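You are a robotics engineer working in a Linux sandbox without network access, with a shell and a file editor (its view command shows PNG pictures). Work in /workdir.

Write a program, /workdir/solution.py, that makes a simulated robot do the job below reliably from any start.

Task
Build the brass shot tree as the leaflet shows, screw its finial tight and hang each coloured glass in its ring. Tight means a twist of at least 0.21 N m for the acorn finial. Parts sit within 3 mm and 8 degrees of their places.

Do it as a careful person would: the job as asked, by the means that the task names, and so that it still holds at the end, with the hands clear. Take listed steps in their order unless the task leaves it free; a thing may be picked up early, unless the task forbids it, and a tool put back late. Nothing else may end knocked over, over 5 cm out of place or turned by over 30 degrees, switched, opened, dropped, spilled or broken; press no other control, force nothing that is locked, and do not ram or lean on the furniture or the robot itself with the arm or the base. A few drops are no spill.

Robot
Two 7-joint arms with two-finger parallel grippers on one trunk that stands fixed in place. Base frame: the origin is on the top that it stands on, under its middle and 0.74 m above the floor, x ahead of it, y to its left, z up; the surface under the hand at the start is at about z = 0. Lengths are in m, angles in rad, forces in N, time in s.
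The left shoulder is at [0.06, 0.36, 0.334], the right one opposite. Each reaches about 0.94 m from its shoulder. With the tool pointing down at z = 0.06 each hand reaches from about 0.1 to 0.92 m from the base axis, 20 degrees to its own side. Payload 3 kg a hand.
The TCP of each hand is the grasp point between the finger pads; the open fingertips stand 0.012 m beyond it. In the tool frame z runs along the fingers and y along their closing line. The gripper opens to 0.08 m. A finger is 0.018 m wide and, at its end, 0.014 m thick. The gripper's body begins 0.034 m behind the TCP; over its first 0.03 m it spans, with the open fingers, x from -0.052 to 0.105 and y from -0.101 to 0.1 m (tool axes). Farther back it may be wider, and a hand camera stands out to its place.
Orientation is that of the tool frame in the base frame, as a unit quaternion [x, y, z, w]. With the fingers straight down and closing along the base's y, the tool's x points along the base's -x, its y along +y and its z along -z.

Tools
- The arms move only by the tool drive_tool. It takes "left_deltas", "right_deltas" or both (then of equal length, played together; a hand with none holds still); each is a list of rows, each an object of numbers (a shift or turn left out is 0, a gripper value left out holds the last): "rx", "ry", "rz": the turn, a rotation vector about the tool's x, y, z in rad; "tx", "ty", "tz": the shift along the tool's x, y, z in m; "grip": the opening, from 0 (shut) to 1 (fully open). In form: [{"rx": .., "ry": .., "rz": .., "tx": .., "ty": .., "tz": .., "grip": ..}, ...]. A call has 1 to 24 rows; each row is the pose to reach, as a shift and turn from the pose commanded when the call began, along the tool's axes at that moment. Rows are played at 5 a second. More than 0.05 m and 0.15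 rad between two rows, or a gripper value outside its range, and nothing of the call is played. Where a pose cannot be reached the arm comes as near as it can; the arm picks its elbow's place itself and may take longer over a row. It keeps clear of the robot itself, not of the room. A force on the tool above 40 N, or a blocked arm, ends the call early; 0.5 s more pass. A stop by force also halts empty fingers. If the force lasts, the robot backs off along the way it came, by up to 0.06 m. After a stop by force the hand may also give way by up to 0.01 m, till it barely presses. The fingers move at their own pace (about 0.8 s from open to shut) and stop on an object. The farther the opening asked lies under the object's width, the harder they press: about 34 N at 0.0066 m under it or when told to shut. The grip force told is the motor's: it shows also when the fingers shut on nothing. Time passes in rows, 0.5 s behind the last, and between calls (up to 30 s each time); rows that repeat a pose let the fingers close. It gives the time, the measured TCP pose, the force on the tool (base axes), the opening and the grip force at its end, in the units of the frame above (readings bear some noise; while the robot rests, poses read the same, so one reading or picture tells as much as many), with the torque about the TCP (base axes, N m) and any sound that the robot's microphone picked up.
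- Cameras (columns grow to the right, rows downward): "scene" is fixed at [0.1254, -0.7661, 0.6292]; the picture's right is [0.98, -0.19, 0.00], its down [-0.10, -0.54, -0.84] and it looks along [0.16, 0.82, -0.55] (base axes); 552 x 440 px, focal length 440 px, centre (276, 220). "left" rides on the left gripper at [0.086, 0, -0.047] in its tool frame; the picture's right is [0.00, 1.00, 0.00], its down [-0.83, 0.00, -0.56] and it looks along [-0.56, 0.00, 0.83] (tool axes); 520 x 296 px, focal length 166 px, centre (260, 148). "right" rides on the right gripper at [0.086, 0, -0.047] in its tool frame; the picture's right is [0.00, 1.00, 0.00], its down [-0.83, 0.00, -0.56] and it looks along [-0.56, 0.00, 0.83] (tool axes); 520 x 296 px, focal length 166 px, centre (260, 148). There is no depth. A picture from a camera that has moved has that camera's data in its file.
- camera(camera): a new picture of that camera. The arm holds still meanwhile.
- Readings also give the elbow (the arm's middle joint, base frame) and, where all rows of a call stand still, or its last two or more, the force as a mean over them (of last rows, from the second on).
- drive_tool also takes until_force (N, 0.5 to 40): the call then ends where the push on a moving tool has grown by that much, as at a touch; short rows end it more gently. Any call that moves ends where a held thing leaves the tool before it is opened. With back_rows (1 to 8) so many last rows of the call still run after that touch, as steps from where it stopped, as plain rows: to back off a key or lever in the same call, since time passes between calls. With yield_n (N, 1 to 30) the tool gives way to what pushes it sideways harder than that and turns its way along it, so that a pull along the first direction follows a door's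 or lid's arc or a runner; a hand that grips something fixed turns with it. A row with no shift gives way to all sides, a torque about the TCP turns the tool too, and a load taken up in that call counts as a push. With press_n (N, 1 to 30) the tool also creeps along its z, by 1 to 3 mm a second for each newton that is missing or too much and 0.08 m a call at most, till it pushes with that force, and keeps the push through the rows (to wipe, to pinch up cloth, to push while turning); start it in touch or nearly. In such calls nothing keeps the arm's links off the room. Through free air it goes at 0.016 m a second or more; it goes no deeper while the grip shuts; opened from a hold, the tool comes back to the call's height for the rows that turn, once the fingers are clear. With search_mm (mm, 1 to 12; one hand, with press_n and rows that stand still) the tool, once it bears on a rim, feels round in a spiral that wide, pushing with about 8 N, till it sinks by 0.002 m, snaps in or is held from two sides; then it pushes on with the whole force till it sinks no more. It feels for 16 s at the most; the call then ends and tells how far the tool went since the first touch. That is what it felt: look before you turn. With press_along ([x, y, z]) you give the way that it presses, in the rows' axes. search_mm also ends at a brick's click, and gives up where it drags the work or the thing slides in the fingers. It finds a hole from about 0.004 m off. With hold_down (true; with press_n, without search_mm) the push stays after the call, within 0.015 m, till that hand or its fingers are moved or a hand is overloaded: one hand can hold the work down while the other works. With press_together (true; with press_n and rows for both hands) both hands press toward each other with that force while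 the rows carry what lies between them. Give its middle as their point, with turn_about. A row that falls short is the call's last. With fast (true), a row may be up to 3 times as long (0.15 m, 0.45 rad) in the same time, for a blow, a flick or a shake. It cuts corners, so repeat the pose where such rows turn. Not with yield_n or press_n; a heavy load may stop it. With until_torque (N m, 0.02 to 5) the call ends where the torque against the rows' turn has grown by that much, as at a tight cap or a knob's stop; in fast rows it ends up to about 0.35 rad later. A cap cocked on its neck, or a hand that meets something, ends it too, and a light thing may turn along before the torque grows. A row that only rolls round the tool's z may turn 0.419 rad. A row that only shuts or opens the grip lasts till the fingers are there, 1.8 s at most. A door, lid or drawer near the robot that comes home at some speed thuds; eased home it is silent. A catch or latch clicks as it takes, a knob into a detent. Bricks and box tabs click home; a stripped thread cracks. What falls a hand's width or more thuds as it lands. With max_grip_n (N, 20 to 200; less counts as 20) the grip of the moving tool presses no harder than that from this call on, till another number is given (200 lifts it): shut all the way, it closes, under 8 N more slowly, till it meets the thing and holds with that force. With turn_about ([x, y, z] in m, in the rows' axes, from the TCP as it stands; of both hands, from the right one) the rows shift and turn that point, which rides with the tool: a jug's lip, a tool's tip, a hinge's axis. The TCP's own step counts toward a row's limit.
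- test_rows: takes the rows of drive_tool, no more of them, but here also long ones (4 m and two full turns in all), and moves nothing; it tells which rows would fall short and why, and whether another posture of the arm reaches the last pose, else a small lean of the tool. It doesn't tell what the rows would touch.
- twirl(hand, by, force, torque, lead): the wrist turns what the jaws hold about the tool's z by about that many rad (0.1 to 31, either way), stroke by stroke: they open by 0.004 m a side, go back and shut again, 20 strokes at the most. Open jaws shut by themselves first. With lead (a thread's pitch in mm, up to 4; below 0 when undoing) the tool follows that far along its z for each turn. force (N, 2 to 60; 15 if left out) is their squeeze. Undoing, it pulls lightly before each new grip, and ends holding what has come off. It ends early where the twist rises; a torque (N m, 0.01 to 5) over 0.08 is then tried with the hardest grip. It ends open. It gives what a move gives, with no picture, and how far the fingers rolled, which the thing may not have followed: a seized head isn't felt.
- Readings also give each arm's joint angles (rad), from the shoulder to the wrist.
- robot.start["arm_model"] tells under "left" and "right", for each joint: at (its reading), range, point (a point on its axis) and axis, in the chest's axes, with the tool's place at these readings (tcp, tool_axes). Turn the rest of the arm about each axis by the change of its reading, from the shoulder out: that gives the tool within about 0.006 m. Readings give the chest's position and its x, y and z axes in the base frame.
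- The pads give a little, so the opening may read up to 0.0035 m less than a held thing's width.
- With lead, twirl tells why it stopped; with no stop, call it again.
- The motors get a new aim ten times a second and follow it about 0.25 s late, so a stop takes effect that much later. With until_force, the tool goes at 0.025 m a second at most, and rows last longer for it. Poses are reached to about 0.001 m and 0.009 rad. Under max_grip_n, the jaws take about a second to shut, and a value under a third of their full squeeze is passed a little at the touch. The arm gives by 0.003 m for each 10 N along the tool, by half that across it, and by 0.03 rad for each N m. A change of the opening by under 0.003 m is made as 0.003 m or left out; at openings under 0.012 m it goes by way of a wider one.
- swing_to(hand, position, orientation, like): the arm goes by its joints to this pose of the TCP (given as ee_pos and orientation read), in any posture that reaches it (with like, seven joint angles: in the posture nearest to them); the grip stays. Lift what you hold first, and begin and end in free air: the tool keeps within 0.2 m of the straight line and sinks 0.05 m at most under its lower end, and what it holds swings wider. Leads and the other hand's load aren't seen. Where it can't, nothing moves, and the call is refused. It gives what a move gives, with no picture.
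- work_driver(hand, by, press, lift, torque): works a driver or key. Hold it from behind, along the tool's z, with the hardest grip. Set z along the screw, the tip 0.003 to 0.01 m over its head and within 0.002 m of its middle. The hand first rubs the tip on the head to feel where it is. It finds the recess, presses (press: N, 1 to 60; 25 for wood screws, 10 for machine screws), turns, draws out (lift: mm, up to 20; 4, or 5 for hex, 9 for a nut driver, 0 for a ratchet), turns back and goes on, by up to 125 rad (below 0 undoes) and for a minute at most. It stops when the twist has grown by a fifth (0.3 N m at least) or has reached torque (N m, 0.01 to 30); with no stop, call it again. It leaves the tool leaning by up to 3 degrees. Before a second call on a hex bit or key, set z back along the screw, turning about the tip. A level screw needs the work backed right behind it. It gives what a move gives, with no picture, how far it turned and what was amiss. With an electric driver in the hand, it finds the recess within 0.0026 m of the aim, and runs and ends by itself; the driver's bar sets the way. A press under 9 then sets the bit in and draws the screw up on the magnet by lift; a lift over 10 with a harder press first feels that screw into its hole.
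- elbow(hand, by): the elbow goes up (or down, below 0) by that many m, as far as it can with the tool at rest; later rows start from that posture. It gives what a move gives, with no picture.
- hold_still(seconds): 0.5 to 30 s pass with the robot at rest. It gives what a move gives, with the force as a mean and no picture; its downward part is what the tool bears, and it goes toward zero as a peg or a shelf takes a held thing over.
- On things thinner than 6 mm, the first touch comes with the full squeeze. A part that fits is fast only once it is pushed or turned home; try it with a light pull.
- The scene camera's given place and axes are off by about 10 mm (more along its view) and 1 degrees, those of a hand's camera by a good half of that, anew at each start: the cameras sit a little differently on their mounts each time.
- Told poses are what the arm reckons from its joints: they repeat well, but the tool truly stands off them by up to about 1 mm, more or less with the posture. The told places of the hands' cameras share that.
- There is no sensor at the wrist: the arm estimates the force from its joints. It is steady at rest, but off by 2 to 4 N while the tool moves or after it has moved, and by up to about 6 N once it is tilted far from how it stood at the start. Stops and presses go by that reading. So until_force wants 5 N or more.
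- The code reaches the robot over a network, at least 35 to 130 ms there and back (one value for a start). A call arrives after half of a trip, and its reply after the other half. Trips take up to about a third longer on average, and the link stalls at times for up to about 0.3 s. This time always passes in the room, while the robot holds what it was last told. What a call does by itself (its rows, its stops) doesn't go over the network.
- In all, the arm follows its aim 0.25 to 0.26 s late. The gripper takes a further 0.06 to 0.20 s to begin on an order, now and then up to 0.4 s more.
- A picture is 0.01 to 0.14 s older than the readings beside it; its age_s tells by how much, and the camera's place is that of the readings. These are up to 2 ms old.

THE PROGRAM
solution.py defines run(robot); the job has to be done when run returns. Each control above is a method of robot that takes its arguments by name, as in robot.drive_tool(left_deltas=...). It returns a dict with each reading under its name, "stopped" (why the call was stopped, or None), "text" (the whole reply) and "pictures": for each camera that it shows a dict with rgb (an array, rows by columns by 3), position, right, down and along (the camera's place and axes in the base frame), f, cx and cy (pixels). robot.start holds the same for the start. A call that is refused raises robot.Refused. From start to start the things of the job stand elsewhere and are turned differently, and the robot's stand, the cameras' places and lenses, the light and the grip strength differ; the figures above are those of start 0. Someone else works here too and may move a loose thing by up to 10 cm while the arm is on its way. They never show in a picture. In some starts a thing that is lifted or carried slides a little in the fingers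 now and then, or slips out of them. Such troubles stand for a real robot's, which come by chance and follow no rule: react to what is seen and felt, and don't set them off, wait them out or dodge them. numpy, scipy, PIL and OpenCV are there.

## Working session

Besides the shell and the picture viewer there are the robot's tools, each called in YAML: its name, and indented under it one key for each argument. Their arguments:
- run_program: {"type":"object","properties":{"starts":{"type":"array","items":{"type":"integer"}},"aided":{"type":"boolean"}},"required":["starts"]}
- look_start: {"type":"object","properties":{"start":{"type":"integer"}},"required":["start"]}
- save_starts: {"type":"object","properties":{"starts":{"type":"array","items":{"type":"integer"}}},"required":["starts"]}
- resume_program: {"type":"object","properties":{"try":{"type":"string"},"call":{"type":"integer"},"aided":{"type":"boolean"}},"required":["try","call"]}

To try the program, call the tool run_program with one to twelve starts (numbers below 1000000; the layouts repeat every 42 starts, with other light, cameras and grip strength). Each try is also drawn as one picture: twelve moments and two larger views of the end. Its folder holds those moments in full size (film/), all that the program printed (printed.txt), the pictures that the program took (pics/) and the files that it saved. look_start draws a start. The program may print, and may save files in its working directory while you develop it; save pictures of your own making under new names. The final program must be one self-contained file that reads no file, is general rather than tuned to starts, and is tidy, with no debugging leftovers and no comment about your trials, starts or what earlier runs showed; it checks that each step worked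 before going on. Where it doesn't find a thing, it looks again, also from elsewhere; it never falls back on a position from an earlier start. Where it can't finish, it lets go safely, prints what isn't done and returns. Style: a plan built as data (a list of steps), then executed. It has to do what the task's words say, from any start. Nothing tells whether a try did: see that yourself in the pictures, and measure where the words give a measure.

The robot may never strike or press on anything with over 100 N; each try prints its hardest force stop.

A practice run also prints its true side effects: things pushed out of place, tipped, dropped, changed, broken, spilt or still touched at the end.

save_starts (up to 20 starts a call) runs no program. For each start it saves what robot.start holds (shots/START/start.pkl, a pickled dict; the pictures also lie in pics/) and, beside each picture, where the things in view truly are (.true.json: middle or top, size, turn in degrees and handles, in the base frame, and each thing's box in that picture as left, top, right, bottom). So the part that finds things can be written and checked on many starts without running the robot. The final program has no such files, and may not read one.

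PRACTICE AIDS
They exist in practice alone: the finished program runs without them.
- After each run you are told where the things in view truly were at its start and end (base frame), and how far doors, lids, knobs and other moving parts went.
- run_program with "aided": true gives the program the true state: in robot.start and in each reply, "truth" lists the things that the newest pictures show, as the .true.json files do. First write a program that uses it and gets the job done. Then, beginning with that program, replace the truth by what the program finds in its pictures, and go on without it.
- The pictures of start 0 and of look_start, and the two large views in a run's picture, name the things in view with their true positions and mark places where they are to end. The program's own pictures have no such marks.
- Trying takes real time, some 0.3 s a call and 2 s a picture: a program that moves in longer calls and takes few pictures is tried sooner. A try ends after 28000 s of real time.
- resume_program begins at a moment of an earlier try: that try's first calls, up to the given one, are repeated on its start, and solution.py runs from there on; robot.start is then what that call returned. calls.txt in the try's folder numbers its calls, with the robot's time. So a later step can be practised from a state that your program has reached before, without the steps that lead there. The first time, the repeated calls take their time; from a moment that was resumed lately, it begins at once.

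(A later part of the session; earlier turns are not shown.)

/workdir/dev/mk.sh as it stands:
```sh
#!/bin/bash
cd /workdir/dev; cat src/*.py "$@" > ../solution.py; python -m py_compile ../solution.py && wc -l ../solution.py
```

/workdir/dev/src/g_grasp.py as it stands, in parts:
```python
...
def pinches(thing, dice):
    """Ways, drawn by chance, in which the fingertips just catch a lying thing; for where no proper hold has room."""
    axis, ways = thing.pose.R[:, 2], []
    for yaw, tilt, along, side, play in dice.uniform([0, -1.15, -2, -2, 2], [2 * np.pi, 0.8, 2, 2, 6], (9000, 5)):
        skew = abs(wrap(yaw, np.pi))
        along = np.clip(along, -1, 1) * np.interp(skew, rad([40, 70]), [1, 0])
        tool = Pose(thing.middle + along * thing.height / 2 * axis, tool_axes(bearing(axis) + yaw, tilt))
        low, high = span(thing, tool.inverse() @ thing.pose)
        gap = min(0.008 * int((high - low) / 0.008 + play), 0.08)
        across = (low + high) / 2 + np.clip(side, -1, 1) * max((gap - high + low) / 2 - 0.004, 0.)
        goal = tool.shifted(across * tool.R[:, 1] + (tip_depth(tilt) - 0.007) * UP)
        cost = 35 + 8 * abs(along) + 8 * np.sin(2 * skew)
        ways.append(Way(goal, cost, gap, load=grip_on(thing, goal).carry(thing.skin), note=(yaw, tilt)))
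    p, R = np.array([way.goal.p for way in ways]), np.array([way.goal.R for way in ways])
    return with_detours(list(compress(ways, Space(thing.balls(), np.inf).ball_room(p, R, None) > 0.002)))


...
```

```bash
cd /workdir/dev; sed -i 's/    for yaw, tilt, along, side, play in dice.uniform(\[0, -1.15, -2, -2, 2\], \[2 \* np.pi, 0.8, 2, 2, 6\], (9000, 5)):/&/' src/g_grasp.py; sed -n 213,222p /workdir/runs/051_start69/log.txt | cut -c1-120;  sed -n 216,228p /workdir/runs/051_start69/log.txt | grep pic; pkill -f mock.py; cat /tmp/mock0.txt | cut -c1-60 | tail -4
```

```text
!! pick_out sleeve True like 0.80 from (264.2 -286.1 261.8) to (206.3 -322.5 9.8) tilt 90 ERR (0.3 -0.5 -0.2) tilt 90/90
!! aside sleeve
!! thread the sleeve: there is no way to take the sleeve
!! aside sleeve
!! thread the sleeve: there is no way to take the sleeve
    [172] swing l [0.1651, -0.2033, 0.3502] F[1.3, 0.1, -0.3] g0.0797 t325.1 
    [173] pic 34 left
    [174] swing l [0.3034, -0.3019, 0.4484] F[1.0, 1.1, 1.5] g0.0797 t327.6 
    [175] swing l [0.2348, -0.4166, 0.3493] F[0.2, 0.5, 0.3] g0.0797 t329.6 
    [176] pic 35 left
    [173] pic 34 left
    [176] pic 35 left
    [180] pic 36 left
!! pick_out sleeve True like 0.76 from (206.3 -322.5 9.8) to (206.2 -323.0 9.8) tilt 90 ERR (0.2 -1.0 -0.2) tilt 90/90
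8 ok calls 280 pics 86 cpu 63 (lay 20) R:lon R:sle+12 R:med 
9 ok calls 311 pics 98 cpu 76 (lay 23) R:ora-12 L:lon-12 L:s
10 ok calls 300 pics 90 cpu 58 (lay 13) (no green glass) R:l
11 ok calls 338 pics 102 cpu 108 (lay 14) R:lon L:sle-12 R:m
```

```bash
cd /workdir/dev; python mkres.py 051_start69 34 6 7; ls /workdir/runs | tail -2; sed -n 170,176p /workdir/runs/051_start69/calls.txt | cut -c1-100
```

```text
2323 ../solution.py
call 173
051_start68
051_start69
170 303.9 s swing_to
171 304.1 s camera
172 325.1 s swing_to
173 325.2 s camera
174 327.6 s swing_to
175 329.6 s swing_to
176 329.7 s camera
```

resume_program:
  try: "051_start69"
  call: 173
  aided: true

```text
start 69: the program ran to its end; ended at 349 s after 11 calls; force stops 0; side effects: none; picture: runs/052_start69/film.png
truly, at the start (base frame, m): tree stand middle [0.343, 0.047, 0.108], turned -86.0 degrees; long tree arm middle [0.361, 0.177, 0.009], turned -3.0 degrees; spacer sleeve middle [0.106, 0.232, 0.023], turned -171.0 degrees; green shooter glass middle [0.254, -0.133, 0.029], turned -25.0 degrees; green shooter glass middle [0.073, -0.233, 0.029], turned 96.0 degrees; medium tree arm middle [0.344, 0.259, 0.009], turned 0.0 degrees; orange shooter glass middle [0.369, -0.239, 0.029], turned -138.0 degrees; orange shooter glass middle [0.148, -0.119, 0.029], turned 180.0 degrees; short tree arm middle [0.33, 0.386, 0.009], turned -141.0 degrees; blue shooter glass middle [0.192, 0.028, 0.029], turned 99.0 degrees; blue shooter glass middle [0.367, -0.094, 0.029], turned 162.0 degrees; acorn finial middle [0.496, -0.072, 0.012], turned 30.0 degrees; small rye bottle middle [0.49, -0.465, 0.07], turned -90.0 degrees; shot tree leaflet middle [0.649, -0.032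, 0.133], turned -92.0 degrees; amber rinse bottle middle [0.375, -0.475, 0.046], turned -90.0 degrees; sazerac leaflet middle [0.674, -0.73, 0.133], turned -90.0 degrees
truly, at the end (base frame, m): tree stand middle [0.343, 0.047, 0.108], turned -86.0 degrees; long tree arm middle [0.343, 0.047, 0.067], turned -26.0 degrees; spacer sleeve middle [0.343, 0.046, 0.099], turned -137.0 degrees; green shooter glass middle [0.254, -0.133, 0.029], turned -25.0 degrees; green shooter glass middle [0.073, -0.233, 0.029], turned 96.0 degrees; medium tree arm middle [0.343, 0.047, 0.131], turned 34.0 degrees; spacer sleeve middle [0.206, -0.322, 0.01], turned -46.0 degrees; orange shooter glass middle [0.369, -0.239, 0.029], turned -138.0 degrees; orange shooter glass middle [0.148, -0.119, 0.029], turned 180.0 degrees; short tree arm middle [0.33, 0.386, 0.009], turned -141.0 degrees; blue shooter glass middle [0.192, 0.028, 0.029], turned 99.0 degrees; blue shooter glass middle [0.367, -0.094, 0.029], turned 162.0 degrees; acorn finial middle [0.496, -0.072, 0.012], turned 30.0 degrees; copper stirring spoon middle [0.237, -0.727, 0.021], turned -90.0 degrees; absinthe glass middle [0.42, 0.695, 0.053], turned -90.0 degrees; spoon holder middle [0.237, -0.72, 0.013], turned -90.0 degrees
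[9] pick_out sleeve True like 0.85 from (206.3 -322.5 9.8) to (206.3 -322.3 9.8) tilt 90 ERR (0.3 -0.3 -0.2) tilt 90/90
[11] The tree is built, its finial is tight and the six glasses hang in their rings.
```

```bash
cd /workdir/dev; python mkres.py 051_start69 34 7 8
```

```text
2323 ../solution.py
call 173
```

resume_program:
  try: "051_start69"
  call: 173
  aided: true

```text
start 69: the program ran to its end; ended at 629 s after 144 calls; force stops 0; side effects: none; picture: runs/053_start69/film.png
truly, at the start (base frame, m): tree stand middle [0.343, 0.047, 0.108], turned -86.0 degrees; long tree arm middle [0.361, 0.177, 0.009], turned -3.0 degrees; spacer sleeve middle [0.106, 0.232, 0.023], turned -171.0 degrees; green shooter glass middle [0.254, -0.133, 0.029], turned -25.0 degrees; green shooter glass middle [0.073, -0.233, 0.029], turned 96.0 degrees; medium tree arm middle [0.344, 0.259, 0.009], turned 0.0 degrees; orange shooter glass middle [0.369, -0.239, 0.029], turned -138.0 degrees; orange shooter glass middle [0.148, -0.119, 0.029], turned 180.0 degrees; short tree arm middle [0.33, 0.386, 0.009], turned -141.0 degrees; blue shooter glass middle [0.192, 0.028, 0.029], turned 99.0 degrees; blue shooter glass middle [0.367, -0.094, 0.029], turned 162.0 degrees; acorn finial middle [0.496, -0.072, 0.012], turned 30.0 degrees; small rye bottle middle [0.49, -0.465, 0.07], turned -90.0 degrees; shot tree leaflet middle [0.649, -0.032, 0.133], turned -92.0 degrees; amber rinse bottle middle [0.375, -0.475, 0.046], turned -90.0 degrees; sazerac leaflet middle [0.674, -0.73, 0.133], turned -90.0 degrees
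truly, at the end (base frame, m): tree stand middle [0.343, 0.047, 0.108], turned -86.0 degrees; long tree arm middle [0.343, 0.047, 0.067], turned -26.0 degrees; spacer sleeve middle [0.343, 0.046, 0.099], turned -137.0 degrees; green shooter glass middle [0.254, -0.133, 0.029], turned -25.0 degrees; green shooter glass middle [0.073, -0.233, 0.029], turned 96.0 degrees; medium tree arm middle [0.343, 0.047, 0.131], turned 34.0 degrees; spacer sleeve middle [0.342, 0.047, 0.163], turned 121.0 degrees; orange shooter glass middle [0.369, -0.239, 0.029], turned -138.0 degrees; orange shooter glass middle [0.148, -0.119, 0.029], turned 180.0 degrees; short tree arm middle [0.33, 0.386, 0.009], turned -141.0 degrees; blue shooter glass middle [0.192, 0.028, 0.029], turned 99.0 degrees; blue shooter glass middle [0.367, -0.094, 0.029], turned 162.0 degrees; acorn finial middle [0.496, -0.072, 0.012], turned 30.0 degrees; copper stirring spoon middle [0.237, -0.727, 0.021], turned -90.0 degrees; absinthe glass middle [0.42, 0.695, 0.053], turned -90.0 degrees; spoon holder middle [0.237, -0.72, 0.013], turned -90.0 degrees
[9] pick_out sleeve False like 0.71 from (206.3 -322.5 9.8) to (206.3 -322.5 9.8) tilt 90 ERR (0.3 -0.5 -0.2) tilt 90/90
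[30] pick_out sleeve True like 0.73 from (206.3 -322.5 9.8) to (206.8 -322.1 9.8) tilt 90 ERR (0.8 -0.1 -0.2) tilt 90/90
[30] aside sleeve
[30] thread the sleeve: there is no way to take the sleeve
[30] aside sleeve
[30] thread the sleeve: there is no way to take the sleeve
[30] aside sleeve
[30] thread the sleeve: there is no way to take the sleeve
[40] pick_out sleeve False like 0.59 from (206.8 -322.1 9.8) to (206.8 -322.1 9.8) tilt 90 ERR (0.8 -0.1 -0.2) tilt 90/90
[61] pick_out sleeve True like 0.72 from (206.8 -322.1 9.8) to (207.1 -321.8 9.8) tilt 90 ERR (1.1 0.2 -0.2) tilt 90/90
[61] aside sleeve
[92] thread the sleeve: the sleeve is not where it was
[103] pick_out sleeve True like 0.67 from (446.2 298.4 9.8) to (500.9 224.9 9.8) tilt 90 ERR (-0.1 -0.1 -0.2) tilt 90/90
[132] thread the sleeve: the sleeve is not seen in its place
[144] The tree is built, its finial is tight and the six glasses hang in their rings.
```

```bash
cd /workdir/dev; awk '/aside sleeve/{n++} n>=4' /workdir/runs/053_start69/log.txt | grep -v "swing" | cut -c1-190 | head -110
```

```text
!! aside sleeve
  GRASP sleeve left (211.0 -298.5 17.6) yaw 60 tilt -47 cost 57.8 out 0
    [65] drive l [0.311, -0.2988, 0.3495] F[2.2, 0.7, -0.2] g0.0557 t487.0 
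    [66] drive l [0.2102, -0.2976, 0.0884] F[3.3, 1.4, 0.4] g0.0557 t489.5 
    [67] pic 21 left
  confirm sleeve True like 0.93 shift (-1.5 -0.9 0.0) ERR (-0.4 -0.7 -0.2) tilt 90/90
  neighbours gre 0.00:-1.00 gre 0.95:0.69 ora 0.00:-1.00
    [68] drive l [0.2095, -0.2992, 0.0175] F[2.1, -0.5, 1.6] g0.0557 t493.5 6.0
    [69] pic 22 left
  confirm sleeve True like 0.92 shift (0.3 0.1 0.0) ERR (-0.1 -0.6 -0.2) tilt 90/90
    [70] drive l [0.2099, -0.299, 0.0173] F[1.9, -0.6, 1.8] g0.0197 t495.3 
    [71] drive l [0.2098, -0.2986, 0.0367] F[2.7, 0.1, 0.7] g0.0197 t496.4 
    [72] drive l [0.2092, -0.2978, 0.0887] F[2.3, 0.5, 0.2] g0.0197 t497.4 
    [73] drive l [0.3114, -0.2978, 0.3511] F[1.8, 0.9, 0.5] g0.0197 t499.8 
    [77] pic 23 left
  neighbours sho 0.96:0.90
    [78] drive l [0.4559, 0.2804, 0.0421] F[1.2, 1.8, -0.3] g0.0197 t507.8 
    [79] drive l [0.4571, 0.2786, 0.0187] F[0.1, 1.7, 0.8] g0.0197 t511.0 6.0
    [80] drive l [0.4569, 0.2784, 0.0173] F[0.2, 1.3, -0.8] g0.0377 t512.1 
    [81] drive l [0.4558, 0.2788, 0.0881] F[0.1, 1.4, -0.1] g0.0377 t513.3 
    [82] pic 24 left
  confirm sleeve True like 0.93 shift (-0.0 1.4 0.0) ERR (0.5 0.1 -0.2) tilt 90/90
    [83] drive l [0.4563, 0.2785, 0.3499] F[1.3, 0.7, 0.0] g0.0377 t516.0 
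  GRASP sleeve right (445.5 299.1 14.9) yaw -240 tilt 6 cost 1.6 out 0
    [88] drive r [0.4463, 0.2989, 0.3507] F[0.9, 0.3, -1.2] g0.0384 t529.3 
    [89] drive r [0.4448, 0.2994, 0.0842] F[1.6, 0.6, -0.3] g0.0384 t531.7 
    [90] pic 25 right
  confirm sleeve True like 0.89 shift (0.7 -0.6 0.0) ERR (1.2 -0.6 -0.2) tilt 90/90
  neighbours sho 0.83:0.82
    [91] drive r [0.4465, 0.299, 0.0148] F[0.9, 0.2, 1.0] g0.0384 t535.5 6.0
    [92] pic 26 right
  confirm sleeve False like 0.02 shift (0.0 0.0 0.0) ERR (-54.8 73.4 -0.2) tilt 90/90
!! thread the sleeve: the sleeve is not where it was
    [93] drive r [0.4434, 0.2999, 0.0839] F[1.0, 0.3, 0.8] g0.0384 t537.5 
    [94] drive r [0.4448, 0.2982, 0.3503] F[0.6, 0.6, -1.2] g0.0384 t539.7 
    [98] drive l [0.388, 0.2036, 0.3497] F[0.9, 0.9, -1.3] g0.0799 t549.3 
    [99] pic 27 left
    [101] pic 28 left
    [103] pic 29 left
!! pick_out sleeve True like 0.67 from (446.2 298.4 9.8) to (500.9 224.9 9.8) tilt 90 ERR (-0.1 -0.1 -0.2) tilt 90/90
  GRASP sleeve right (500.9 224.9 14.0) yaw -240 tilt 0 cost 1.6 out 0
    [108] drive r [0.5011, 0.2251, 0.3497] F[1.3, 0.1, 0.1] g0.0384 t572.1 
    [109] drive r [0.5011, 0.2256, 0.0842] F[0.9, 0.4, -0.1] g0.0384 t574.3 
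    [110] pic 30 right
  confirm sleeve True like 0.86 shift (1.0 -0.8 0.0) ERR (0.9 -0.9 -0.2) tilt 90/90
  neighbours
    [111] drive r [0.5016, 0.224, 0.0142] F[-0.4, -0.2, -0.1] g0.0384 t578.1 6.0
    [112] pic 31 right
  confirm sleeve True like 0.90 shift (0.3 -0.6 0.0) ERR (1.1 -1.5 -0.2) tilt 90/90
    [113] drive r [0.5025, 0.2233, 0.0145] F[-0.1, -0.1, -0.6] g0.0384 t579.2 
    [114] drive r [0.5022, 0.2233, 0.0131] F[0.0, 0.2, -0.2] g0.0384 t580.1 
    [115] drive r [0.5021, 0.2232, 0.0129] F[0.1, 0.1, 0.0] g0.0194 t581.3 
    [116] drive r [0.502, 0.2238, 0.0339] F[1.3, 0.2, -0.6] g0.0194 t582.4 
    [117] drive r [0.5008, 0.2249, 0.0832] F[0.8, 1.1, -0.6] g0.0194 t583.5 
    [118] drive r [0.5008, 0.2256, 0.3503] F[1.4, 1.1, -1.1] g0.0194 t585.7 
    [122] pic 32 right
  sight stand sup 0.79/13 shift (0.0 0.0 0.0) ERR (0.2 -0.5 0.0) yaw 0.4 tilt 0/0
  grip sleeve True sup 0.94/45 slide (-1.2 0.2 -0.9) [-0.   0.5 -0. ] ERR (1.2 -0.9 0.4) tilt 0/180
    [123] drive r [0.3444, 0.045, 0.2508] F[0.8, 2.0, -0.9] g0.0194 t592.6 
    [124] pic 33 right
  sight stand sup 0.50/19 shift (0.0 0.0 0.0) ERR (0.2 -0.5 0.0) yaw 0.4 tilt 0/0
  grip sleeve True sup 0.91/45 slide (0.4 -0.1 -0.2) [ 0.  -0.1 -0.1] ERR (0.8 -0.5 -0.2) tilt 0/180
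    [125] drive r [0.3443, 0.0447, 0.2523] F[1.3, 1.9, -0.6] g0.0194 t593.8 
    [126] drive r [0.345, 0.0457, 0.2521] F[1.0, 1.6, -0.9] g0.0194 t594.6 
    [127] drive r [0.3443, 0.0444, 0.2437] F[0.9, 1.2, -0.6] g0.0194 t595.9 6.0
    [128] drive r [0.3457, 0.0448, 0.1848] F[-0.8, 1.4, -0.5] g0.0194 t601.4 6.0
    [129] drive r [0.3449, 0.0446, 0.1645] F[2.8, -0.2, 0.0] g0.0194 t603.6 6.0
    [130] drive r [0.3443, 0.0455, 0.1643] F[0.9, 1.8, -0.7] g0.0374 t604.7 
    [131] drive r [0.3442, 0.0454, 0.2091] F[1.1, 2.9, -2.0] g0.0374 t605.9 
    [132] pic 34 right
  confirm sleeve False like 0.27 shift (0.0 0.0 0.0) ERR (1.2 -0.5 -0.0) tilt 0/180
!! thread the sleeve: the sleeve is not seen in its place
    [133] drive r [0.3444, 0.0447, 0.3507] F[1.4, 1.8, -0.5] g0.0374 t607.8 
    [138] pic 35 left
    [140] pic 36 left
    [142] pic 37 left
  confirm sleeve True like 0.87 shift (0.1 0.3 -0.8) ERR (1.3 -0.2 -0.8) tilt 0/180
!! The tree is built, its finial is tight and the six glasses hang in their rings.
```

```bash
cd /workdir/dev; ./mk.sh dbg.py
```

```text
2308 ../solution.py
```

run_program:
  starts: [70,72,74,75,77,78,79,82,83]
  aided: true

```text
start 70: the program ran to its end; ended at 1018 s after 524 calls; force stops 0; side effects: none; picture: runs/054_start70/film.png
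truly, at the start (base frame, m): tree stand middle [0.28, -0.005, 0.108], turned -82.0 degrees; long tree arm middle [0.315, 0.127, 0.009], turned -2.0 degrees; green shooter glass middle [0.45, -0.243, 0.029], turned -120.0 degrees; medium tree arm middle [0.315, 0.226, 0.009], turned 2.0 degrees; spacer sleeve middle [0.263, -0.21, 0.023], turned -99.0 degrees; orange shooter glass middle [0.43, -0.048, 0.029], turned 137.0 degrees; orange shooter glass middle [0.205, -0.147, 0.029], turned -115.0 degrees; short tree arm middle [0.335, 0.364, 0.009], turned -137.0 degrees; blue shooter glass middle [0.369, -0.214, 0.029], turned -28.0 degrees; blue shooter glass middle [0.463, -0.16, 0.029], turned -141.0 degrees; acorn finial middle [0.442, 0.042, 0.012], turned 40.0 degrees; shot tree leaflet middle [0.616, -0.165, 0.133], turned -88.0 degrees; red dasher bottle middle [0.415, -0.425, 0.05], turned -90.0 degrees; small rye bottle middle [0.44, -0.515, 0.07], turned -90.0 degrees; absinthe glass middle [0.37, 0.545, 0.053], turned -90.0 degrees
truly, at the end (base frame, m): tree stand middle [0.28, -0.005, 0.108], turned -82.0 degrees; long tree arm middle [0.28, -0.005, 0.067], turned 38.0 degrees; spacer sleeve middle [0.281, -0.005, 0.099], turned -6.0 degrees; green shooter glass middle [0.381, 0.073, 0.056], turned -112.0 degrees; green shooter glass middle [0.18, -0.083, 0.056], turned 38.0 degrees; medium tree arm middle [0.28, -0.005, 0.131], turned -81.0 degrees; spacer sleeve middle [0.281, -0.005, 0.163], turned 75.0 degrees; orange shooter glass middle [0.296, -0.101, 0.12], turned -4.0 degrees; orange shooter glass middle [0.266, 0.091, 0.12], turned 28.0 degrees; short tree arm middle [0.28, -0.005, 0.195], turned -30.0 degrees; blue shooter glass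 middle [0.221, 0.03, 0.184], turned 10.0 degrees; blue shooter glass middle [0.34, -0.04, 0.184], turned -66.0 degrees; acorn finial middle [0.28, -0.005, 0.225], turned -9.0 degrees; copper stirring spoon middle [0.187, -0.777, 0.021], turned -90.0 degrees; bar board middle [0.33, -0.78, 0.022], turned -90.0 degrees; spoon holder middle [0.187, -0.77, 0.013], turned -90.0 degrees
[55] aside green glass
[238] aside orange glass
[524] The tree is built, its finial is tight and the six glasses hang in their rings.

start 72: the program ran to its end; ended at 937 s after 473 calls; force stops 0; side effects: none; picture: runs/054_start72/film.png
truly, at the start (base frame, m): tree stand middle [0.329, 0.052, 0.108], turned 86.0 degrees; long tree arm middle [0.277, 0.18, 0.009], turned -1.0 degrees; spacer sleeve middle [0.458, 0.033, 0.023], turned 105.0 degrees; green shooter glass middle [0.433, -0.283, 0.029], turned -164.0 degrees; green shooter glass middle [0.228, -0.154, 0.029], turned -17.0 degrees; medium tree arm middle [0.277, 0.266, 0.009], turned 6.0 degrees; spacer sleeve middle [0.46, -0.108, 0.023], turned 29.0 degrees; orange shooter glass middle [0.113, -0.036, 0.029], turned -127.0 degrees; orange shooter glass middle [0.337, -0.236, 0.029], turned -120.0 degrees; short tree arm middle [0.407, 0.399, 0.009], turned 38.0 degrees; blue shooter glass middle [0.352, -0.113, 0.029], turned -97.0 degrees; blue shooter glass middle [0.484, 0.15, 0.029], turned -81.0 degrees; acorn finial middle [0.128, 0.061, 0.012], turned -77.0 degrees; shot tree leaflet middle [0.669, -0.134, 0.133], turned -89.0 degrees; red dasher bottle middle [0.465, -0.375, 0.05], turned -90.0 degrees; mist pump middle [0.36, -0.385, 0.057], turned -90.0 degrees
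truly, at the end (base frame, m): tree stand middle [0.329, 0.052, 0.108], turned 86.0 degrees; long tree arm middle [0.329, 0.052, 0.067], turned -37.0 degrees; spacer sleeve middle [0.33, 0.052, 0.099], turned -8.0 degrees; green shooter glass middle [0.43, -0.026, 0.056], turned 83.0 degrees; green shooter glass middle [0.228, 0.128, 0.056], turned 81.0 degrees; medium tree arm middle [0.329, 0.052, 0.131], turned -156.0 degrees; spacer sleeve middle [0.33, 0.051, 0.163], turned -11.0 degrees; orange shooter glass middle [0.241, 0.013, 0.12], turned 77.0 degrees; orange shooter glass middle [0.419, 0.092, 0.12], turned -170.0 degrees; short tree arm middle [0.329, 0.052, 0.195], turned -97.0 degrees; blue shooter glass middle [0.321, -0.017, 0.184], turned -104.0 degrees; blue shooter glass middle [0.339, 0.12, 0.184], turned -104.0 degrees; acorn finial middle [0.329, 0.052, 0.225], turned -61.0 degrees; copper stirring spoon middle [0.237, -0.727, 0.021], turned -90.0 degrees; absinthe glass middle [0.42, 0.695, 0.053], turned -90.0 degrees; spoon holder middle [0.237, -0.72, 0.013], turned -90.0 degrees
[198] aside finial
[473] The tree is built, its finial is tight and the six glasses hang in their rings.

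start 74: the program ran to its end; ended at 1123 s after 591 calls; force stops 0; side effects: none; picture: runs/054_start74/film.png
truly, at the start (base frame, m): tree stand middle [0.324, 0.018, 0.108], turned -86.0 degrees; long tree arm middle [0.375, 0.18, 0.009], turned 0.0 degrees; spacer sleeve middle [0.133, 0.16, 0.023], turned -15.0 degrees; green shooter glass middle [0.36, -0.115, 0.029], turned 101.0 degrees; green shooter glass middle [0.164, -0.273, 0.029], turned -141.0 degrees; medium tree arm middle [0.347, 0.276, 0.009], turned -174.0 degrees; spacer sleeve middle [0.236, -0.166, 0.023], turned 80.0 degrees; orange shooter glass middle [0.485, -0.035, 0.029], turned 91.0 degrees; orange shooter glass middle [0.291, -0.234, 0.029], turned -112.0 degrees; short tree arm middle [0.308, 0.416, 0.009], turned -130.0 degrees; blue shooter glass middle [0.179, 0.092, 0.029], turned 159.0 degrees; blue shooter glass middle [0.328, -0.315, 0.029], turned 76.0 degrees; acorn finial middle [0.523, 0.12, 0.012], turned 133.0 degrees; shot tree leaflet middle [0.647, -0.198, 0.133], turned -85.0 degrees; red dasher bottle middle [0.465, -0.375, 0.05], turned -90.0 degrees; mist pump middle [0.36, -0.385, 0.057], turned -90.0 degrees
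truly, at the end (base frame, m): tree stand middle [0.391, 0.065, 0.108], turned -86.0 degrees; long tree arm middle [0.391, 0.065, 0.067], turned -88.0 degrees; spacer sleeve middle [0.391, 0.065, 0.099], turned -59.0 degrees; green shooter glass middle [0.386, 0.192, 0.056], turned 118.0 degrees; green shooter glass middle [0.397, -0.062, 0.056], turned 86.0 degrees; medium tree arm middle [0.391, 0.065, 0.131], turned 153.0 degrees; spacer sleeve middle [0.391, 0.064, 0.163], turned 100.0 degrees; orange shooter glass middle [0.304, 0.109, 0.12], turned 49.0 degrees; orange shooter glass middle [0.478, 0.021, 0.12], turned 145.0 degrees; short tree arm middle [0.391, 0.065, 0.195], turned -148.0 degrees; blue shooter glass middle [0.333, 0.028, 0.184], turned 87.0 degrees; blue shooter glass middle [0.449, 0.101, 0.184], turned 19.0 degrees; acorn finial middle [0.391, 0.065, 0.225], turned 0.0 degrees; copper stirring spoon middle [0.237, -0.727, 0.021], turned -90.0 degrees; spoon holder middle [0.237, -0.72, 0.013], turned -90.0 degrees; slotted spoon middle [0.212, 0.627, 0.016], turned -90.0 degrees
[53] find the parts: the stand was not seen clearly
[107] aside orange glass
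[262] thread the short arm: the short arm slipped out of the right hand
[271] pick_out short arm True like 0.82 from (305.1 415.3 338.0) to (315.4 429.2 8.9) tilt 0 ERR (-0.6 0.2 -0.1) yaw 0.4 tilt 0/0
[300] aside finial
[317] set_on the finial: the finial slipped out of the right hand
[327] pick_out finial True like 0.59 from (497.4 259.3 329.5) to (610.6 247.3 12.7) tilt 102 ERR (-1.4 0.3 0.7) tilt 102/103
[551] aside blue glass
[551] hang the blue glass: there is no way to take the blue glass
[551] aside blue glass
[551] hang the blue glass: there is no way to take the blue glass
[591] The tree is built, its finial is tight and the six glasses hang in their rings.

start 75: the program ran to its end; ended at 1014 s after 521 calls; force stops 0; side effects: none; picture: runs/054_start75/film.png
truly, at the start (base frame, m): tree stand middle [0.337, 0.05, 0.108], turned -90.0 degrees; long tree arm middle [0.33, 0.181, 0.009], turned 176.0 degrees; spacer sleeve middle [0.445, 0.045, 0.023], turned -43.0 degrees; green shooter glass middle [0.455, -0.137, 0.029], turned 90.0 degrees; medium tree arm middle [0.368, 0.28, 0.009], turned -1.0 degrees; spacer sleeve middle [0.392, -0.151, 0.023], turned -101.0 degrees; orange shooter glass middle [0.465, -0.222, 0.029], turned -91.0 degrees; orange shooter glass middle [0.3, -0.079, 0.029], turned -58.0 degrees; short tree arm middle [0.421, 0.386, 0.009], turned 27.0 degrees; blue shooter glass middle [0.387, -0.26, 0.029], turned -110.0 degrees; acorn finial middle [0.313, -0.255, 0.012], turned -37.0 degrees; shot tree leaflet middle [0.665, -0.125, 0.133], turned -90.0 degrees; red dasher bottle middle [0.465, -0.375, 0.05], turned -90.0 degrees; mist pump middle [0.36, -0.385, 0.057], turned -90.0 degrees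; small rye bottle middle [0.49, -0.465, 0.07], turned -90.0 degrees; pump holder middle [0.36, -0.385, 0.039], turned -90.0 degrees
truly, at the end (base frame, m): tree stand middle [0.337, 0.05, 0.108], turned -90.0 degrees; long tree arm middle [0.337, 0.05, 0.067], turned 150.0 degrees; spacer sleeve middle [0.337, 0.05, 0.099], turned -22.0 degrees; green shooter glass middle [0.447, -0.014, 0.056], turned 178.0 degrees; green shooter glass middle [0.227, 0.113, 0.056], turned -15.0 degrees; medium tree arm middle [0.337, 0.05, 0.131], turned 31.0 degrees; spacer sleeve middle [0.338, 0.05, 0.163], turned -41.0 degrees; orange shooter glass middle [0.422, 0.1, 0.12], turned 62.0 degrees; orange shooter glass middle [0.254, 0.0, 0.12], turned 109.0 degrees; short tree arm middle [0.337, 0.05, 0.195], turned -91.0 degrees; blue shooter glass middle [0.337, -0.019, 0.184], turned -131.0 degrees; blue shooter glass middle [0.338, 0.119, 0.184], turned -81.0 degrees; acorn finial middle [0.337, 0.05, 0.225], turned -77.0 degrees; copper stirring spoon middle [0.237, -0.727, 0.021], turned -90.0 degrees; spoon holder middle [0.237, -0.72, 0.013], turned -90.0 degrees; bar board middle [0.38, -0.73, 0.022], turned -90.0 degrees
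[133] aside green glass
[133] aside orange glass
[220] thread the short arm: the short arm is not where it was
[229] pick_out short arm True like 0.90 from (422.0 385.7 8.9) to (331.8 420.6 8.9) tilt 0 ERR (0.8 -0.4 -0.1) yaw -0.3 tilt 0/0
[256] aside finial
[521] The tree is built, its finial is tight and the six glasses hang in their rings.

start 77: the program ran to its end; ended at 910 s after 478 calls; force stops 0; side effects: none; picture: runs/054_start77/film.png
truly, at the start (base frame, m): tree stand middle [0.326, 0.034, 0.108], turned -95.0 degrees; long tree arm middle [0.233, 0.177, 0.009], turned 178.0 degrees; spacer sleeve middle [0.471, 0.26, 0.023], turned -23.0 degrees; green shooter glass middle [0.487, -0.124, 0.029], turned -135.0 degrees; green shooter glass middle [0.19, -0.154, 0.029], turned -101.0 degrees; medium tree arm middle [0.267, 0.263, 0.009], turned 1.0 degrees; spacer sleeve middle [0.466, -0.024, 0.023], turned 96.0 degrees; orange shooter glass middle [0.265, -0.125, 0.029], turned 112.0 degrees; orange shooter glass middle [0.475, 0.112, 0.029], turned -96.0 degrees; short tree arm middle [0.315, 0.372, 0.009], turned -27.0 degrees; blue shooter glass middle [0.183, 0.045, 0.029], turned 137.0 degrees; acorn finial middle [0.358, -0.221, 0.012], turned -11.0 degrees; shot tree leaflet middle [0.66, -0.119, 0.133], turned -89.0 degrees; red dasher bottle middle [0.465, -0.375, 0.05], turned -90.0 degrees; mist pump middle [0.36, -0.385, 0.057], turned -90.0 degrees; pump holder middle [0.36, -0.385, 0.039], turned -90.0 degrees
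truly, at the end (base frame, m): tree stand middle [0.326, 0.034, 0.108], turned -95.0 degrees; long tree arm middle [0.326, 0.034, 0.067], turned 143.0 degrees; spacer sleeve middle [0.327, 0.033, 0.163], turned -30.0 degrees; green shooter glass middle [0.226, 0.11, 0.056], turned -7.0 degrees; green shooter glass middle [0.425, -0.042, 0.056], turned -168.0 degrees; medium tree arm middle [0.327, 0.034, 0.131], turned 24.0 degrees; spacer sleeve middle [0.327, 0.034, 0.099], turned 164.0 degrees; orange shooter glass middle [0.237, -0.006, 0.12], turned 2.0 degrees; orange shooter glass middle [0.416, 0.073, 0.12], turned -29.0 degrees; short tree arm middle [0.327, 0.034, 0.195], turned -97.0 degrees; blue shooter glass middle [0.319, -0.034, 0.184], turned -94.0 degrees; blue shooter glass middle [0.335, 0.103, 0.184], turned -29.0 degrees; acorn finial middle [0.326, 0.034, 0.225], turned -44.0 degrees; copper stirring spoon middle [0.237, -0.727, 0.021], turned -90.0 degrees; spoon holder middle [0.237, -0.72, 0.013], turned -90.0 degrees; bar board middle [0.38, -0.73, 0.022], turned -90.0 degrees
[355] hang the orange glass: the orange glass sat badly in the fingers
[478] The tree is built, its finial is tight and the six glasses hang in their rings.

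start 78: the program ran to its end; ended at 1089 s after 570 calls; force stops 0; side effects: none; picture: runs/054_start78/film.png
truly, at the start (base frame, m): tree stand middle [0.317, 0.0, 0.108], turned -11.0 degrees; long tree arm middle [0.364, 0.131, 0.009], turned -1.0 degrees; spacer sleeve middle [0.327, -0.326, 0.023], turned -9.0 degrees; green shooter glass middle [0.128, -0.073, 0.029], turned 137.0 degrees; green shooter glass middle [0.206, -0.158, 0.029], turned -14.0 degrees; medium tree arm middle [0.335, 0.231, 0.009], turned -12.0 degrees; spacer sleeve middle [0.178, -0.223, 0.023], turned -102.0 degrees; orange shooter glass middle [0.338, -0.25, 0.029], turned 93.0 degrees; orange shooter glass middle [0.457, -0.091, 0.029], turned 56.0 degrees; short tree arm middle [0.258, 0.367, 0.009], turned 150.0 degrees; blue shooter glass middle [0.389, -0.177, 0.029], turned -79.0 degrees; acorn finial middle [0.17, 0.084, 0.012], turned 50.0 degrees; shot tree leaflet middle [0.609, -0.126, 0.133], turned -90.0 degrees; red dasher bottle middle [0.415, -0.425, 0.05], turned -90.0 degrees; absinthe glass middle [0.37, 0.545, 0.053], turned -90.0 degrees; mist pump middle [0.31, -0.435, 0.057], turned -90.0 degrees
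truly, at the end (base frame, m): tree stand middle [0.317, 0.0, 0.108], turned -11.0 degrees; long tree arm middle [0.317, 0.0, 0.067], turned -9.0 degrees; spacer sleeve middle [0.317, 0.0, 0.163], turned -19.0 degrees; green shooter glass middle [0.192, 0.019, 0.056], turned -54.0 degrees; medium tree arm middle [0.317, 0.0, 0.131], turned -131.0 degrees; spacer sleeve middle [0.317, 0.0, 0.099], turned -104.0 degrees; orange shooter glass middle [0.253, -0.073, 0.12], turned -158.0 degrees; orange shooter glass middle [0.381, 0.074, 0.12], turned 106.0 degrees; short tree arm middle [0.317, 0.0, 0.195], turned 111.0 degrees; blue shooter glass middle [0.343, -0.064, 0.184], turned -97.0 degrees; blue shooter glass middle [0.293, 0.064, 0.184], turned -57.0 degrees; acorn finial middle [0.317, 0.0, 0.225], turned -25.0 degrees; absinthe glass middle [0.37, 0.645, 0.053], turned -90.0 degrees; copper stirring spoon middle [0.187, -0.777, 0.021], turned -90.0 degrees; bar board middle [0.33, -0.78, 0.022], turned -90.0 degrees; spoon holder middle [0.187, -0.77, 0.013], turned -90.0 degrees
[71] thread the long arm: the long arm slipped out of the left hand
[79] pick_out long arm True like 0.88 from (362.7 129.9 208.4) to (365.6 139.2 8.9) tilt 0 ERR (-0.4 -0.8 -0.1) yaw -0.4 tilt 0/0
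[209] thread the short arm: the short arm slipped out of the right hand
[219] pick_out short arm True like 0.92 from (313.3 367.1 222.3) to (299.5 368.1 8.9) tilt 0 ERR (-0.5 0.1 -0.1) yaw -0.1 tilt 0/0
[248] aside finial
[570] The tree is built, its finial is tight and the six glasses hang in their rings.

start 79: the program ran to its end; ended at 987 s after 493 calls; force stops 0; side effects: none; picture: runs/054_start79/film.png
truly, at the start (base frame, m): tree stand middle [0.37, -0.013, 0.108], turned -6.0 degrees; long tree arm middle [0.34, 0.12, 0.009], turned -4.0 degrees; spacer sleeve middle [0.036, 0.074, 0.023], turned -118.0 degrees; green shooter glass middle [0.323, -0.144, 0.029], turned -69.0 degrees; green shooter glass middle [0.235, -0.033, 0.029], turned -41.0 degrees; medium tree arm middle [0.392, 0.211, 0.009], turned 4.0 degrees; spacer sleeve middle [0.334, -0.21, 0.023], turned -32.0 degrees; orange shooter glass middle [0.438, -0.338, 0.029], turned -116.0 degrees; orange shooter glass middle [0.132, -0.183, 0.029], turned 179.0 degrees; short tree arm middle [0.292, 0.346, 0.009], turned 151.0 degrees; blue shooter glass middle [0.216, -0.282, 0.029], turned 78.0 degrees; blue shooter glass middle [0.115, -0.038, 0.029], turned 5.0 degrees; acorn finial middle [0.443, -0.238, 0.012], turned -54.0 degrees; shot tree leaflet middle [0.598, -0.192, 0.133], turned -89.0 degrees; red dasher bottle middle [0.415, -0.425, 0.05], turned -90.0 degrees; small rye bottle middle [0.44, -0.515, 0.07], turned -90.0 degrees
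truly, at the end (base frame, m): tree stand middle [0.37, -0.013, 0.108], turned -6.0 degrees; long tree arm middle [0.37, -0.013, 0.067], turned -68.0 degrees; spacer sleeve middle [0.369, -0.013, 0.163], turned -168.0 degrees; green shooter glass middle [0.322, 0.105, 0.056], turned 58.0 degrees; green shooter glass middle [0.418, -0.131, 0.056], turned -124.0 degrees; medium tree arm middle [0.369, -0.013, 0.131], turned 173.0 degrees; spacer sleeve middle [0.369, -0.013, 0.099], turned -37.0 degrees; orange shooter glass middle [0.466, -0.023, 0.12], turned 148.0 degrees; orange shooter glass middle [0.272, -0.001, 0.12], turned -83.0 degrees; short tree arm middle [0.37, -0.013, 0.195], turned 55.0 degrees; blue shooter glass middle [0.409, 0.044, 0.184], turned 89.0 degrees; blue shooter glass middle [0.331, -0.07, 0.184], turned -104.0 degrees; acorn finial middle [0.37, -0.013, 0.225], turned -83.0 degrees; copper stirring spoon middle [0.187, -0.777, 0.021], turned -90.0 degrees; bar board middle [0.33, -0.78, 0.022], turned -90.0 degrees; spoon holder middle [0.187, -0.77, 0.013], turned -90.0 degrees
[55] aside green glass
[219] aside finial
[493] The tree is built, its finial is tight and the six glasses hang in their rings.

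start 82: the program ran to its end; ended at 1210 s after 664 calls; force stops 0; side effects: none; picture: runs/054_start82/film.png
truly, at the start (base frame, m): tree stand middle [0.316, 0.053, 0.108], turned -91.0 degrees; long tree arm middle [0.375, 0.18, 0.009], turned 0.0 degrees; spacer sleeve middle [0.446, 0.105, 0.023], turned -1.0 degrees; green shooter glass middle [0.496, -0.165, 0.029], turned -67.0 degrees; green shooter glass middle [0.319, -0.203, 0.029], turned 67.0 degrees; medium tree arm middle [0.416, 0.404, 0.009], turned -18.0 degrees; spacer sleeve middle [0.444, -0.092, 0.023], turned 110.0 degrees; orange shooter glass middle [0.47, -0.259, 0.029], turned 79.0 degrees; orange shooter glass middle [0.326, -0.086, 0.029], turned -113.0 degrees; short tree arm middle [0.27, 0.274, 0.009], turned -171.0 degrees; blue shooter glass middle [0.478, -0.014, 0.029], turned -98.0 degrees; blue shooter glass middle [0.19, 0.042, 0.029], turned -78.0 degrees; acorn finial middle [0.23, -0.222, 0.012], turned -45.0 degrees; mist pump middle [0.36, -0.385, 0.057], turned -90.0 degrees; red dasher bottle middle [0.465, -0.375, 0.05], turned -90.0 degrees; pump holder middle [0.36, -0.385, 0.039], turned -90.0 degrees
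truly, at the end (base frame, m): tree stand middle [0.316, 0.053, 0.108], turned -91.0 degrees; long tree arm middle [0.316, 0.053, 0.067], turned -32.0 degrees; spacer sleeve middle [0.316, 0.053, 0.099], turned 12.0 degrees; green shooter glass middle [0.208, 0.12, 0.056], turned -143.0 degrees; green shooter glass middle [0.422, -0.013, 0.056], turned 170.0 degrees; medium tree arm middle [0.316, 0.053, 0.131], turned 28.0 degrees; spacer sleeve middle [0.315, 0.052, 0.163], turned 93.0 degrees; orange shooter glass middle [0.402, 0.099, 0.12], turned -30.0 degrees; orange shooter glass middle [0.23, 0.006, 0.12], turned 1.0 degrees; short tree arm middle [0.316, 0.053, 0.195], turned 81.0 degrees; blue shooter glass middle [0.327, 0.121, 0.184], turned -92.0 degrees; blue shooter glass middle [0.306, -0.014, 0.184], turned -126.0 degrees; acorn finial middle [0.316, 0.053, 0.225], turned -51.0 degrees; copper stirring spoon middle [0.237, -0.727, 0.021], turned -90.0 degrees; spoon holder middle [0.237, -0.72, 0.013], turned -90.0 degrees; bar board middle [0.38, -0.73, 0.022], turned -90.0 degrees
[54] aside blue glass
[79] aside blue glass
[240] aside green glass
[279] set_on the finial: the finial slipped out of the left hand
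[288] pick_out finial True like 0.66 from (231.5 -219.4 39.0) to (232.2 -214.5 12.7) tilt 102 ERR (0.2 1.5 0.7) tilt 102/101
[488] hang the orange glass: the orange glass sat badly in the fingers
[501] hang the orange glass: the orange glass slipped out of the left hand
[512] pick_out orange glass True like 0.77 from (359.4 -200.9 99.1) to (412.3 -198.1 20.9) tilt 79 ERR (0.3 -0.1 -1.1) tilt 79/79
[512] aside orange glass
[664] The tree is built, its finial is tight and the six glasses hang in their rings.

start 83: the program ran to its end; ended at 1199 s after 496 calls; force stops 0; side effects: none; picture: runs/054_start83/film.png
truly, at the start (base frame, m): tree stand middle [0.425, 0.013, 0.108], turned 166.0 degrees; long tree arm middle [0.414, 0.167, 0.009], turned 0.0 degrees; spacer sleeve middle [0.336, -0.129, 0.023], turned -66.0 degrees; green shooter glass middle [0.406, -0.149, 0.029], turned 94.0 degrees; green shooter glass middle [0.371, -0.247, 0.029], turned -78.0 degrees; medium tree arm middle [0.35, 0.277, 0.009], turned 22.0 degrees; spacer sleeve middle [0.245, -0.147, 0.023], turned 176.0 degrees; orange shooter glass middle [0.457, -0.307, 0.029], turned 99.0 degrees; orange shooter glass middle [0.286, 0.01, 0.029], turned 60.0 degrees; short tree arm middle [0.369, 0.41, 0.009], turned 163.0 degrees; blue shooter glass middle [0.159, 0.041, 0.029], turned -179.0 degrees; blue shooter glass middle [0.481, -0.157, 0.029], turned 167.0 degrees; acorn finial middle [0.129, 0.148, 0.012], turned 116.0 degrees; shot tree leaflet middle [0.657, -0.122, 0.133], turned -90.0 degrees; red dasher bottle middle [0.465, -0.375, 0.05], turned -90.0 degrees
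truly, at the end (base frame, m): tree stand middle [0.424, 0.013, 0.108], turned 164.0 degrees; long tree arm middle [0.424, 0.013, 0.067], turned 48.0 degrees; spacer sleeve middle [0.424, 0.012, 0.099], turned -84.0 degrees; green shooter glass middle [0.509, 0.107, 0.056], turned 129.0 degrees; green shooter glass middle [0.339, -0.081, 0.056], turned 47.0 degrees; medium tree arm middle [0.424, 0.013, 0.131], turned 105.0 degrees; spacer sleeve middle [0.424, 0.013, 0.163], turned -162.0 degrees; orange shooter glass middle [0.45, -0.081, 0.12], turned -66.0 degrees; orange shooter glass middle [0.399, 0.107, 0.12], turned 17.0 degrees; short tree arm middle [0.424, 0.013, 0.195], turned 164.0 degrees; blue shooter glass middle [0.49, -0.006, 0.184], turned 135.0 degrees; blue shooter glass middle [0.358, 0.032, 0.184], turned -13.0 degrees; acorn finial middle [0.424, 0.013, 0.225], turned -163.0 degrees; copper stirring spoon middle [0.237, -0.727, 0.021], turned -90.0 degrees; absinthe glass middle [0.42, 0.695, 0.053], turned -90.0 degrees; spoon holder middle [0.237, -0.72, 0.013], turned -90.0 degrees
[65] thread the long arm: the long arm is not where it was
[74] pick_out long arm True like 0.91 from (415.1 167.2 8.9) to (353.0 144.0 8.9) tilt 0 ERR (-0.0 -0.0 -0.1) yaw 0.0 tilt 0/0
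[300] tighten the finial: the finial is not tight
[496] The tree is built, its finial is tight and the six glasses hang in their rings.
```

```bash
cd /workdir/dev; cat /tmp/y3.py | head -30; python /tmp/y3.py 054 2>&1 | cut -c1-200 | head -40; grep -n "short arm\|^STEP\|twirl" /workdir/runs/054_start70/log.txt | grep -v "neighb" | cut -c1-170 | sed -n 1,60p
```

```text
import pickle,sys
D=pickle.load(open(f'/workdir/runs/{sys.argv[1]}/log.pkl','rb')); last=None
for i,l in enumerate(D['log']):
    T={t['name']:t for t in l['truth'] or []}
    if 'tree stand' not in T: continue
    s=T['tree stand']; o=[]
    for k in ('long','medium','short'):
        t=T.get(k+' tree arm')
        o.append(round((t['yaw']-s['yaw']+30)%60-30) if t and t['centre'][2]>0.06 and abs(t['centre'][0]-s['centre'][0])<0.003 and t['centre'][2]<0.2 else None)
    if last: o=[a if a is not None else b for a,b in zip(o,last)]
    if o!=last: print(i,l['call'],l['step'],s['yaw'],o)
    last=o
Traceback (most recent call last):
  File "/tmp/y3.py", line 2, in <module>
    D=pickle.load(open(f'/workdir/runs/{sys.argv[1]}/log.pkl','rb')); last=None
                  ~~~~^^^^^^^^^^^^^^^^^^^^^^^^^^^^^^^^^^^^^^^^^^^^^
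FileNotFoundError: [Errno 2] No such file or directory: '/workdir/runs/054/log.pkl'
1:STEP find the parts call 0 cpu 0
61:  found short arm (334.5 364.2 8.9) ERR (-0.5 0.2 -0.1) yaw 0.7 tilt 0/0
64:STEP lay_out the parts call 54 cpu 41
66:STEP thread the long arm call 55 cpu 63
135:STEP true_up the long arm call 111 cpu 76
152:STEP thread the sleeve call 126 cpu 78
189:STEP thread the medium arm call 155 cpu 83
220:STEP true_up the medium arm call 178 cpu 89
222:STEP thread the sleeve call 179 cpu 89
260:STEP thread the short arm call 209 cpu 93
266:  GRASP short arm right (334.5 364.2 16.6) yaw 74 tilt 12 cost 2.8 out 0
270:  confirm short arm True like 0.82 shift (0.5 -0.0 0.0) ERR (-0.0 0.2 -0.1) yaw 0.4 tilt 0/0
274:  confirm short arm True like 0.55 shift (0.1 0.1 0.0) ERR (0.0 0.3 -0.1) yaw 0.4 tilt 0/0
283:  grip short arm True sup 0.81/231 slide (-1.0 0.0 -0.9) [-0.4 -0.1 -0.6] ERR (-0.4 -0.8 0.6) yaw 1.0 tilt 0/0
287:  grip short arm True sup 0.81/235 slide (0.1 0.1 -0.0) [ 0.  -0.   0.2] ERR (0.1 -0.3 0.5) yaw 0.8 tilt 0/1
295:  confirm short arm True like 0.60 shift (-0.1 0.0 0.0) ERR (0.0 -0.2 -0.1) yaw 0.9 tilt 0/0
296:STEP true_up the short arm call 237 cpu 98
298:STEP set_on the finial call 238 cpu 98
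349:  sight short arm sup 0.00/0 shift (0.0 0.0 0.0) ERR (0.0 -0.2 -0.1) yaw 0.9 tilt 0/0
353:  sight short arm sup 0.22/277 shift (-1.9 -0.9 1.4) ERR (-1.7 -0.7 -0.1) yaw 0.1 tilt 0/0
357:  sight short arm sup 0.22/274 shift (-0.0 -0.1 1.6) ERR (-1.5 -0.5 -0.1) yaw 0.2 tilt 0/0
367:  sight short arm sup 0.24/276 shift (-0.2 -0.4 1.6) ERR (-1.5 -0.5 -0.1) yaw 0.2 tilt 0/0
371:  sight short arm sup 0.22/270 shift (-0.0 -0.4 1.6) ERR (-1.3 -0.6 -0.1) yaw 0.1 tilt 0/0
381:  sight short arm sup 0.23/270 shift (-0.3 -0.6 1.5) ERR (-1.4 -0.8 -0.1) yaw 0.1 tilt 0/0
391:  sight short arm sup 0.23/266 shift (-0.3 -0.2 1.4) ERR (-1.5 -0.6 -0.1) yaw 0.1 tilt 0/0
395:  sight short arm sup 0.23/275 shift (-0.1 -0.4 1.5) ERR (-1.3 -0.7 -0.1) yaw 0.1 tilt 0/0
407:STEP look_over the arms call 321 cpu 113
421:  confirm short arm True like 0.84 shift (1.3 -0.0 0.0) ERR (-0.0 -0.7 -0.1) yaw 0.5 tilt 0/0
422:STEP true_up the long arm call 332 cpu 116
423:STEP true_up the medium arm call 332 cpu 116
424:STEP true_up the short arm call 332 cpu 116
425:STEP tighten the finial call 332 cpu 116
435:    [342] twirl l [0.2804, -0.005, 0.2215] F[2.1, 0.6, 0.1] g0.0425 t617.6  fingers rolled: 18.5 strokes: 7
437:    [343] twirl l [0.2803, -0.005, 0.2176] F[2.6, -0.1, 0.0] g0.0432 t678.2  fingers rolled: 15.708 strokes: 6
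439:    [344] twirl l [0.28, -0.0054, 0.2162] F[1.8, -1.8, 2.2] g0.0418 t749.1  fingers rolled: 11.205 strokes: 7 stopped: the twist at the wrist rose to the torque asked
441:    [345] twirl l [0.28, -0.0055, 0.2162] F[0.9, 0.9, -1.1] g0.0418 t760.8  fingers rolled: 0.0 strokes: 2 stopped: the twist at the wrist rose to the torque asked fo
447:STEP hang the green glass call 348 cpu 117
482:STEP hang the green glass call 375 cpu 123
517:STEP hang the orange glass call 402 cpu 130
552:STEP hang the orange glass call 429 cpu 133
586:STEP hang the blue glass call 455 cpu 138
605:  sight short arm sup 0.80/290 shift (3.9 10.6 2.2) ERR (-0.2 0.2 -0.1) yaw -0.5 tilt 0/0
609:  sight short arm sup 0.66/172 shift (-0.6 0.6 1.9) ERR (-0.2 0.2 -0.1) yaw -0.5 tilt 0/0
613:  sight short arm sup 0.86/116 shift (-0.3 0.9 1.2) ERR (-0.2 0.2 -0.1) yaw -0.5 tilt 0/0
623:STEP hang the blue glass call 482 cpu 146
645:  sight short arm sup 0.73/244 shift (1.1 -1.5 2.6) ERR (0.2 -1.1 -0.1) yaw -0.6 tilt 0/0
649:  sight short arm sup 0.65/153 shift (0.7 -0.5 2.0) ERR (0.2 -1.1 -0.1) yaw -0.6 tilt 0/0
658:STEP inspect the parts call 509 cpu 150
```

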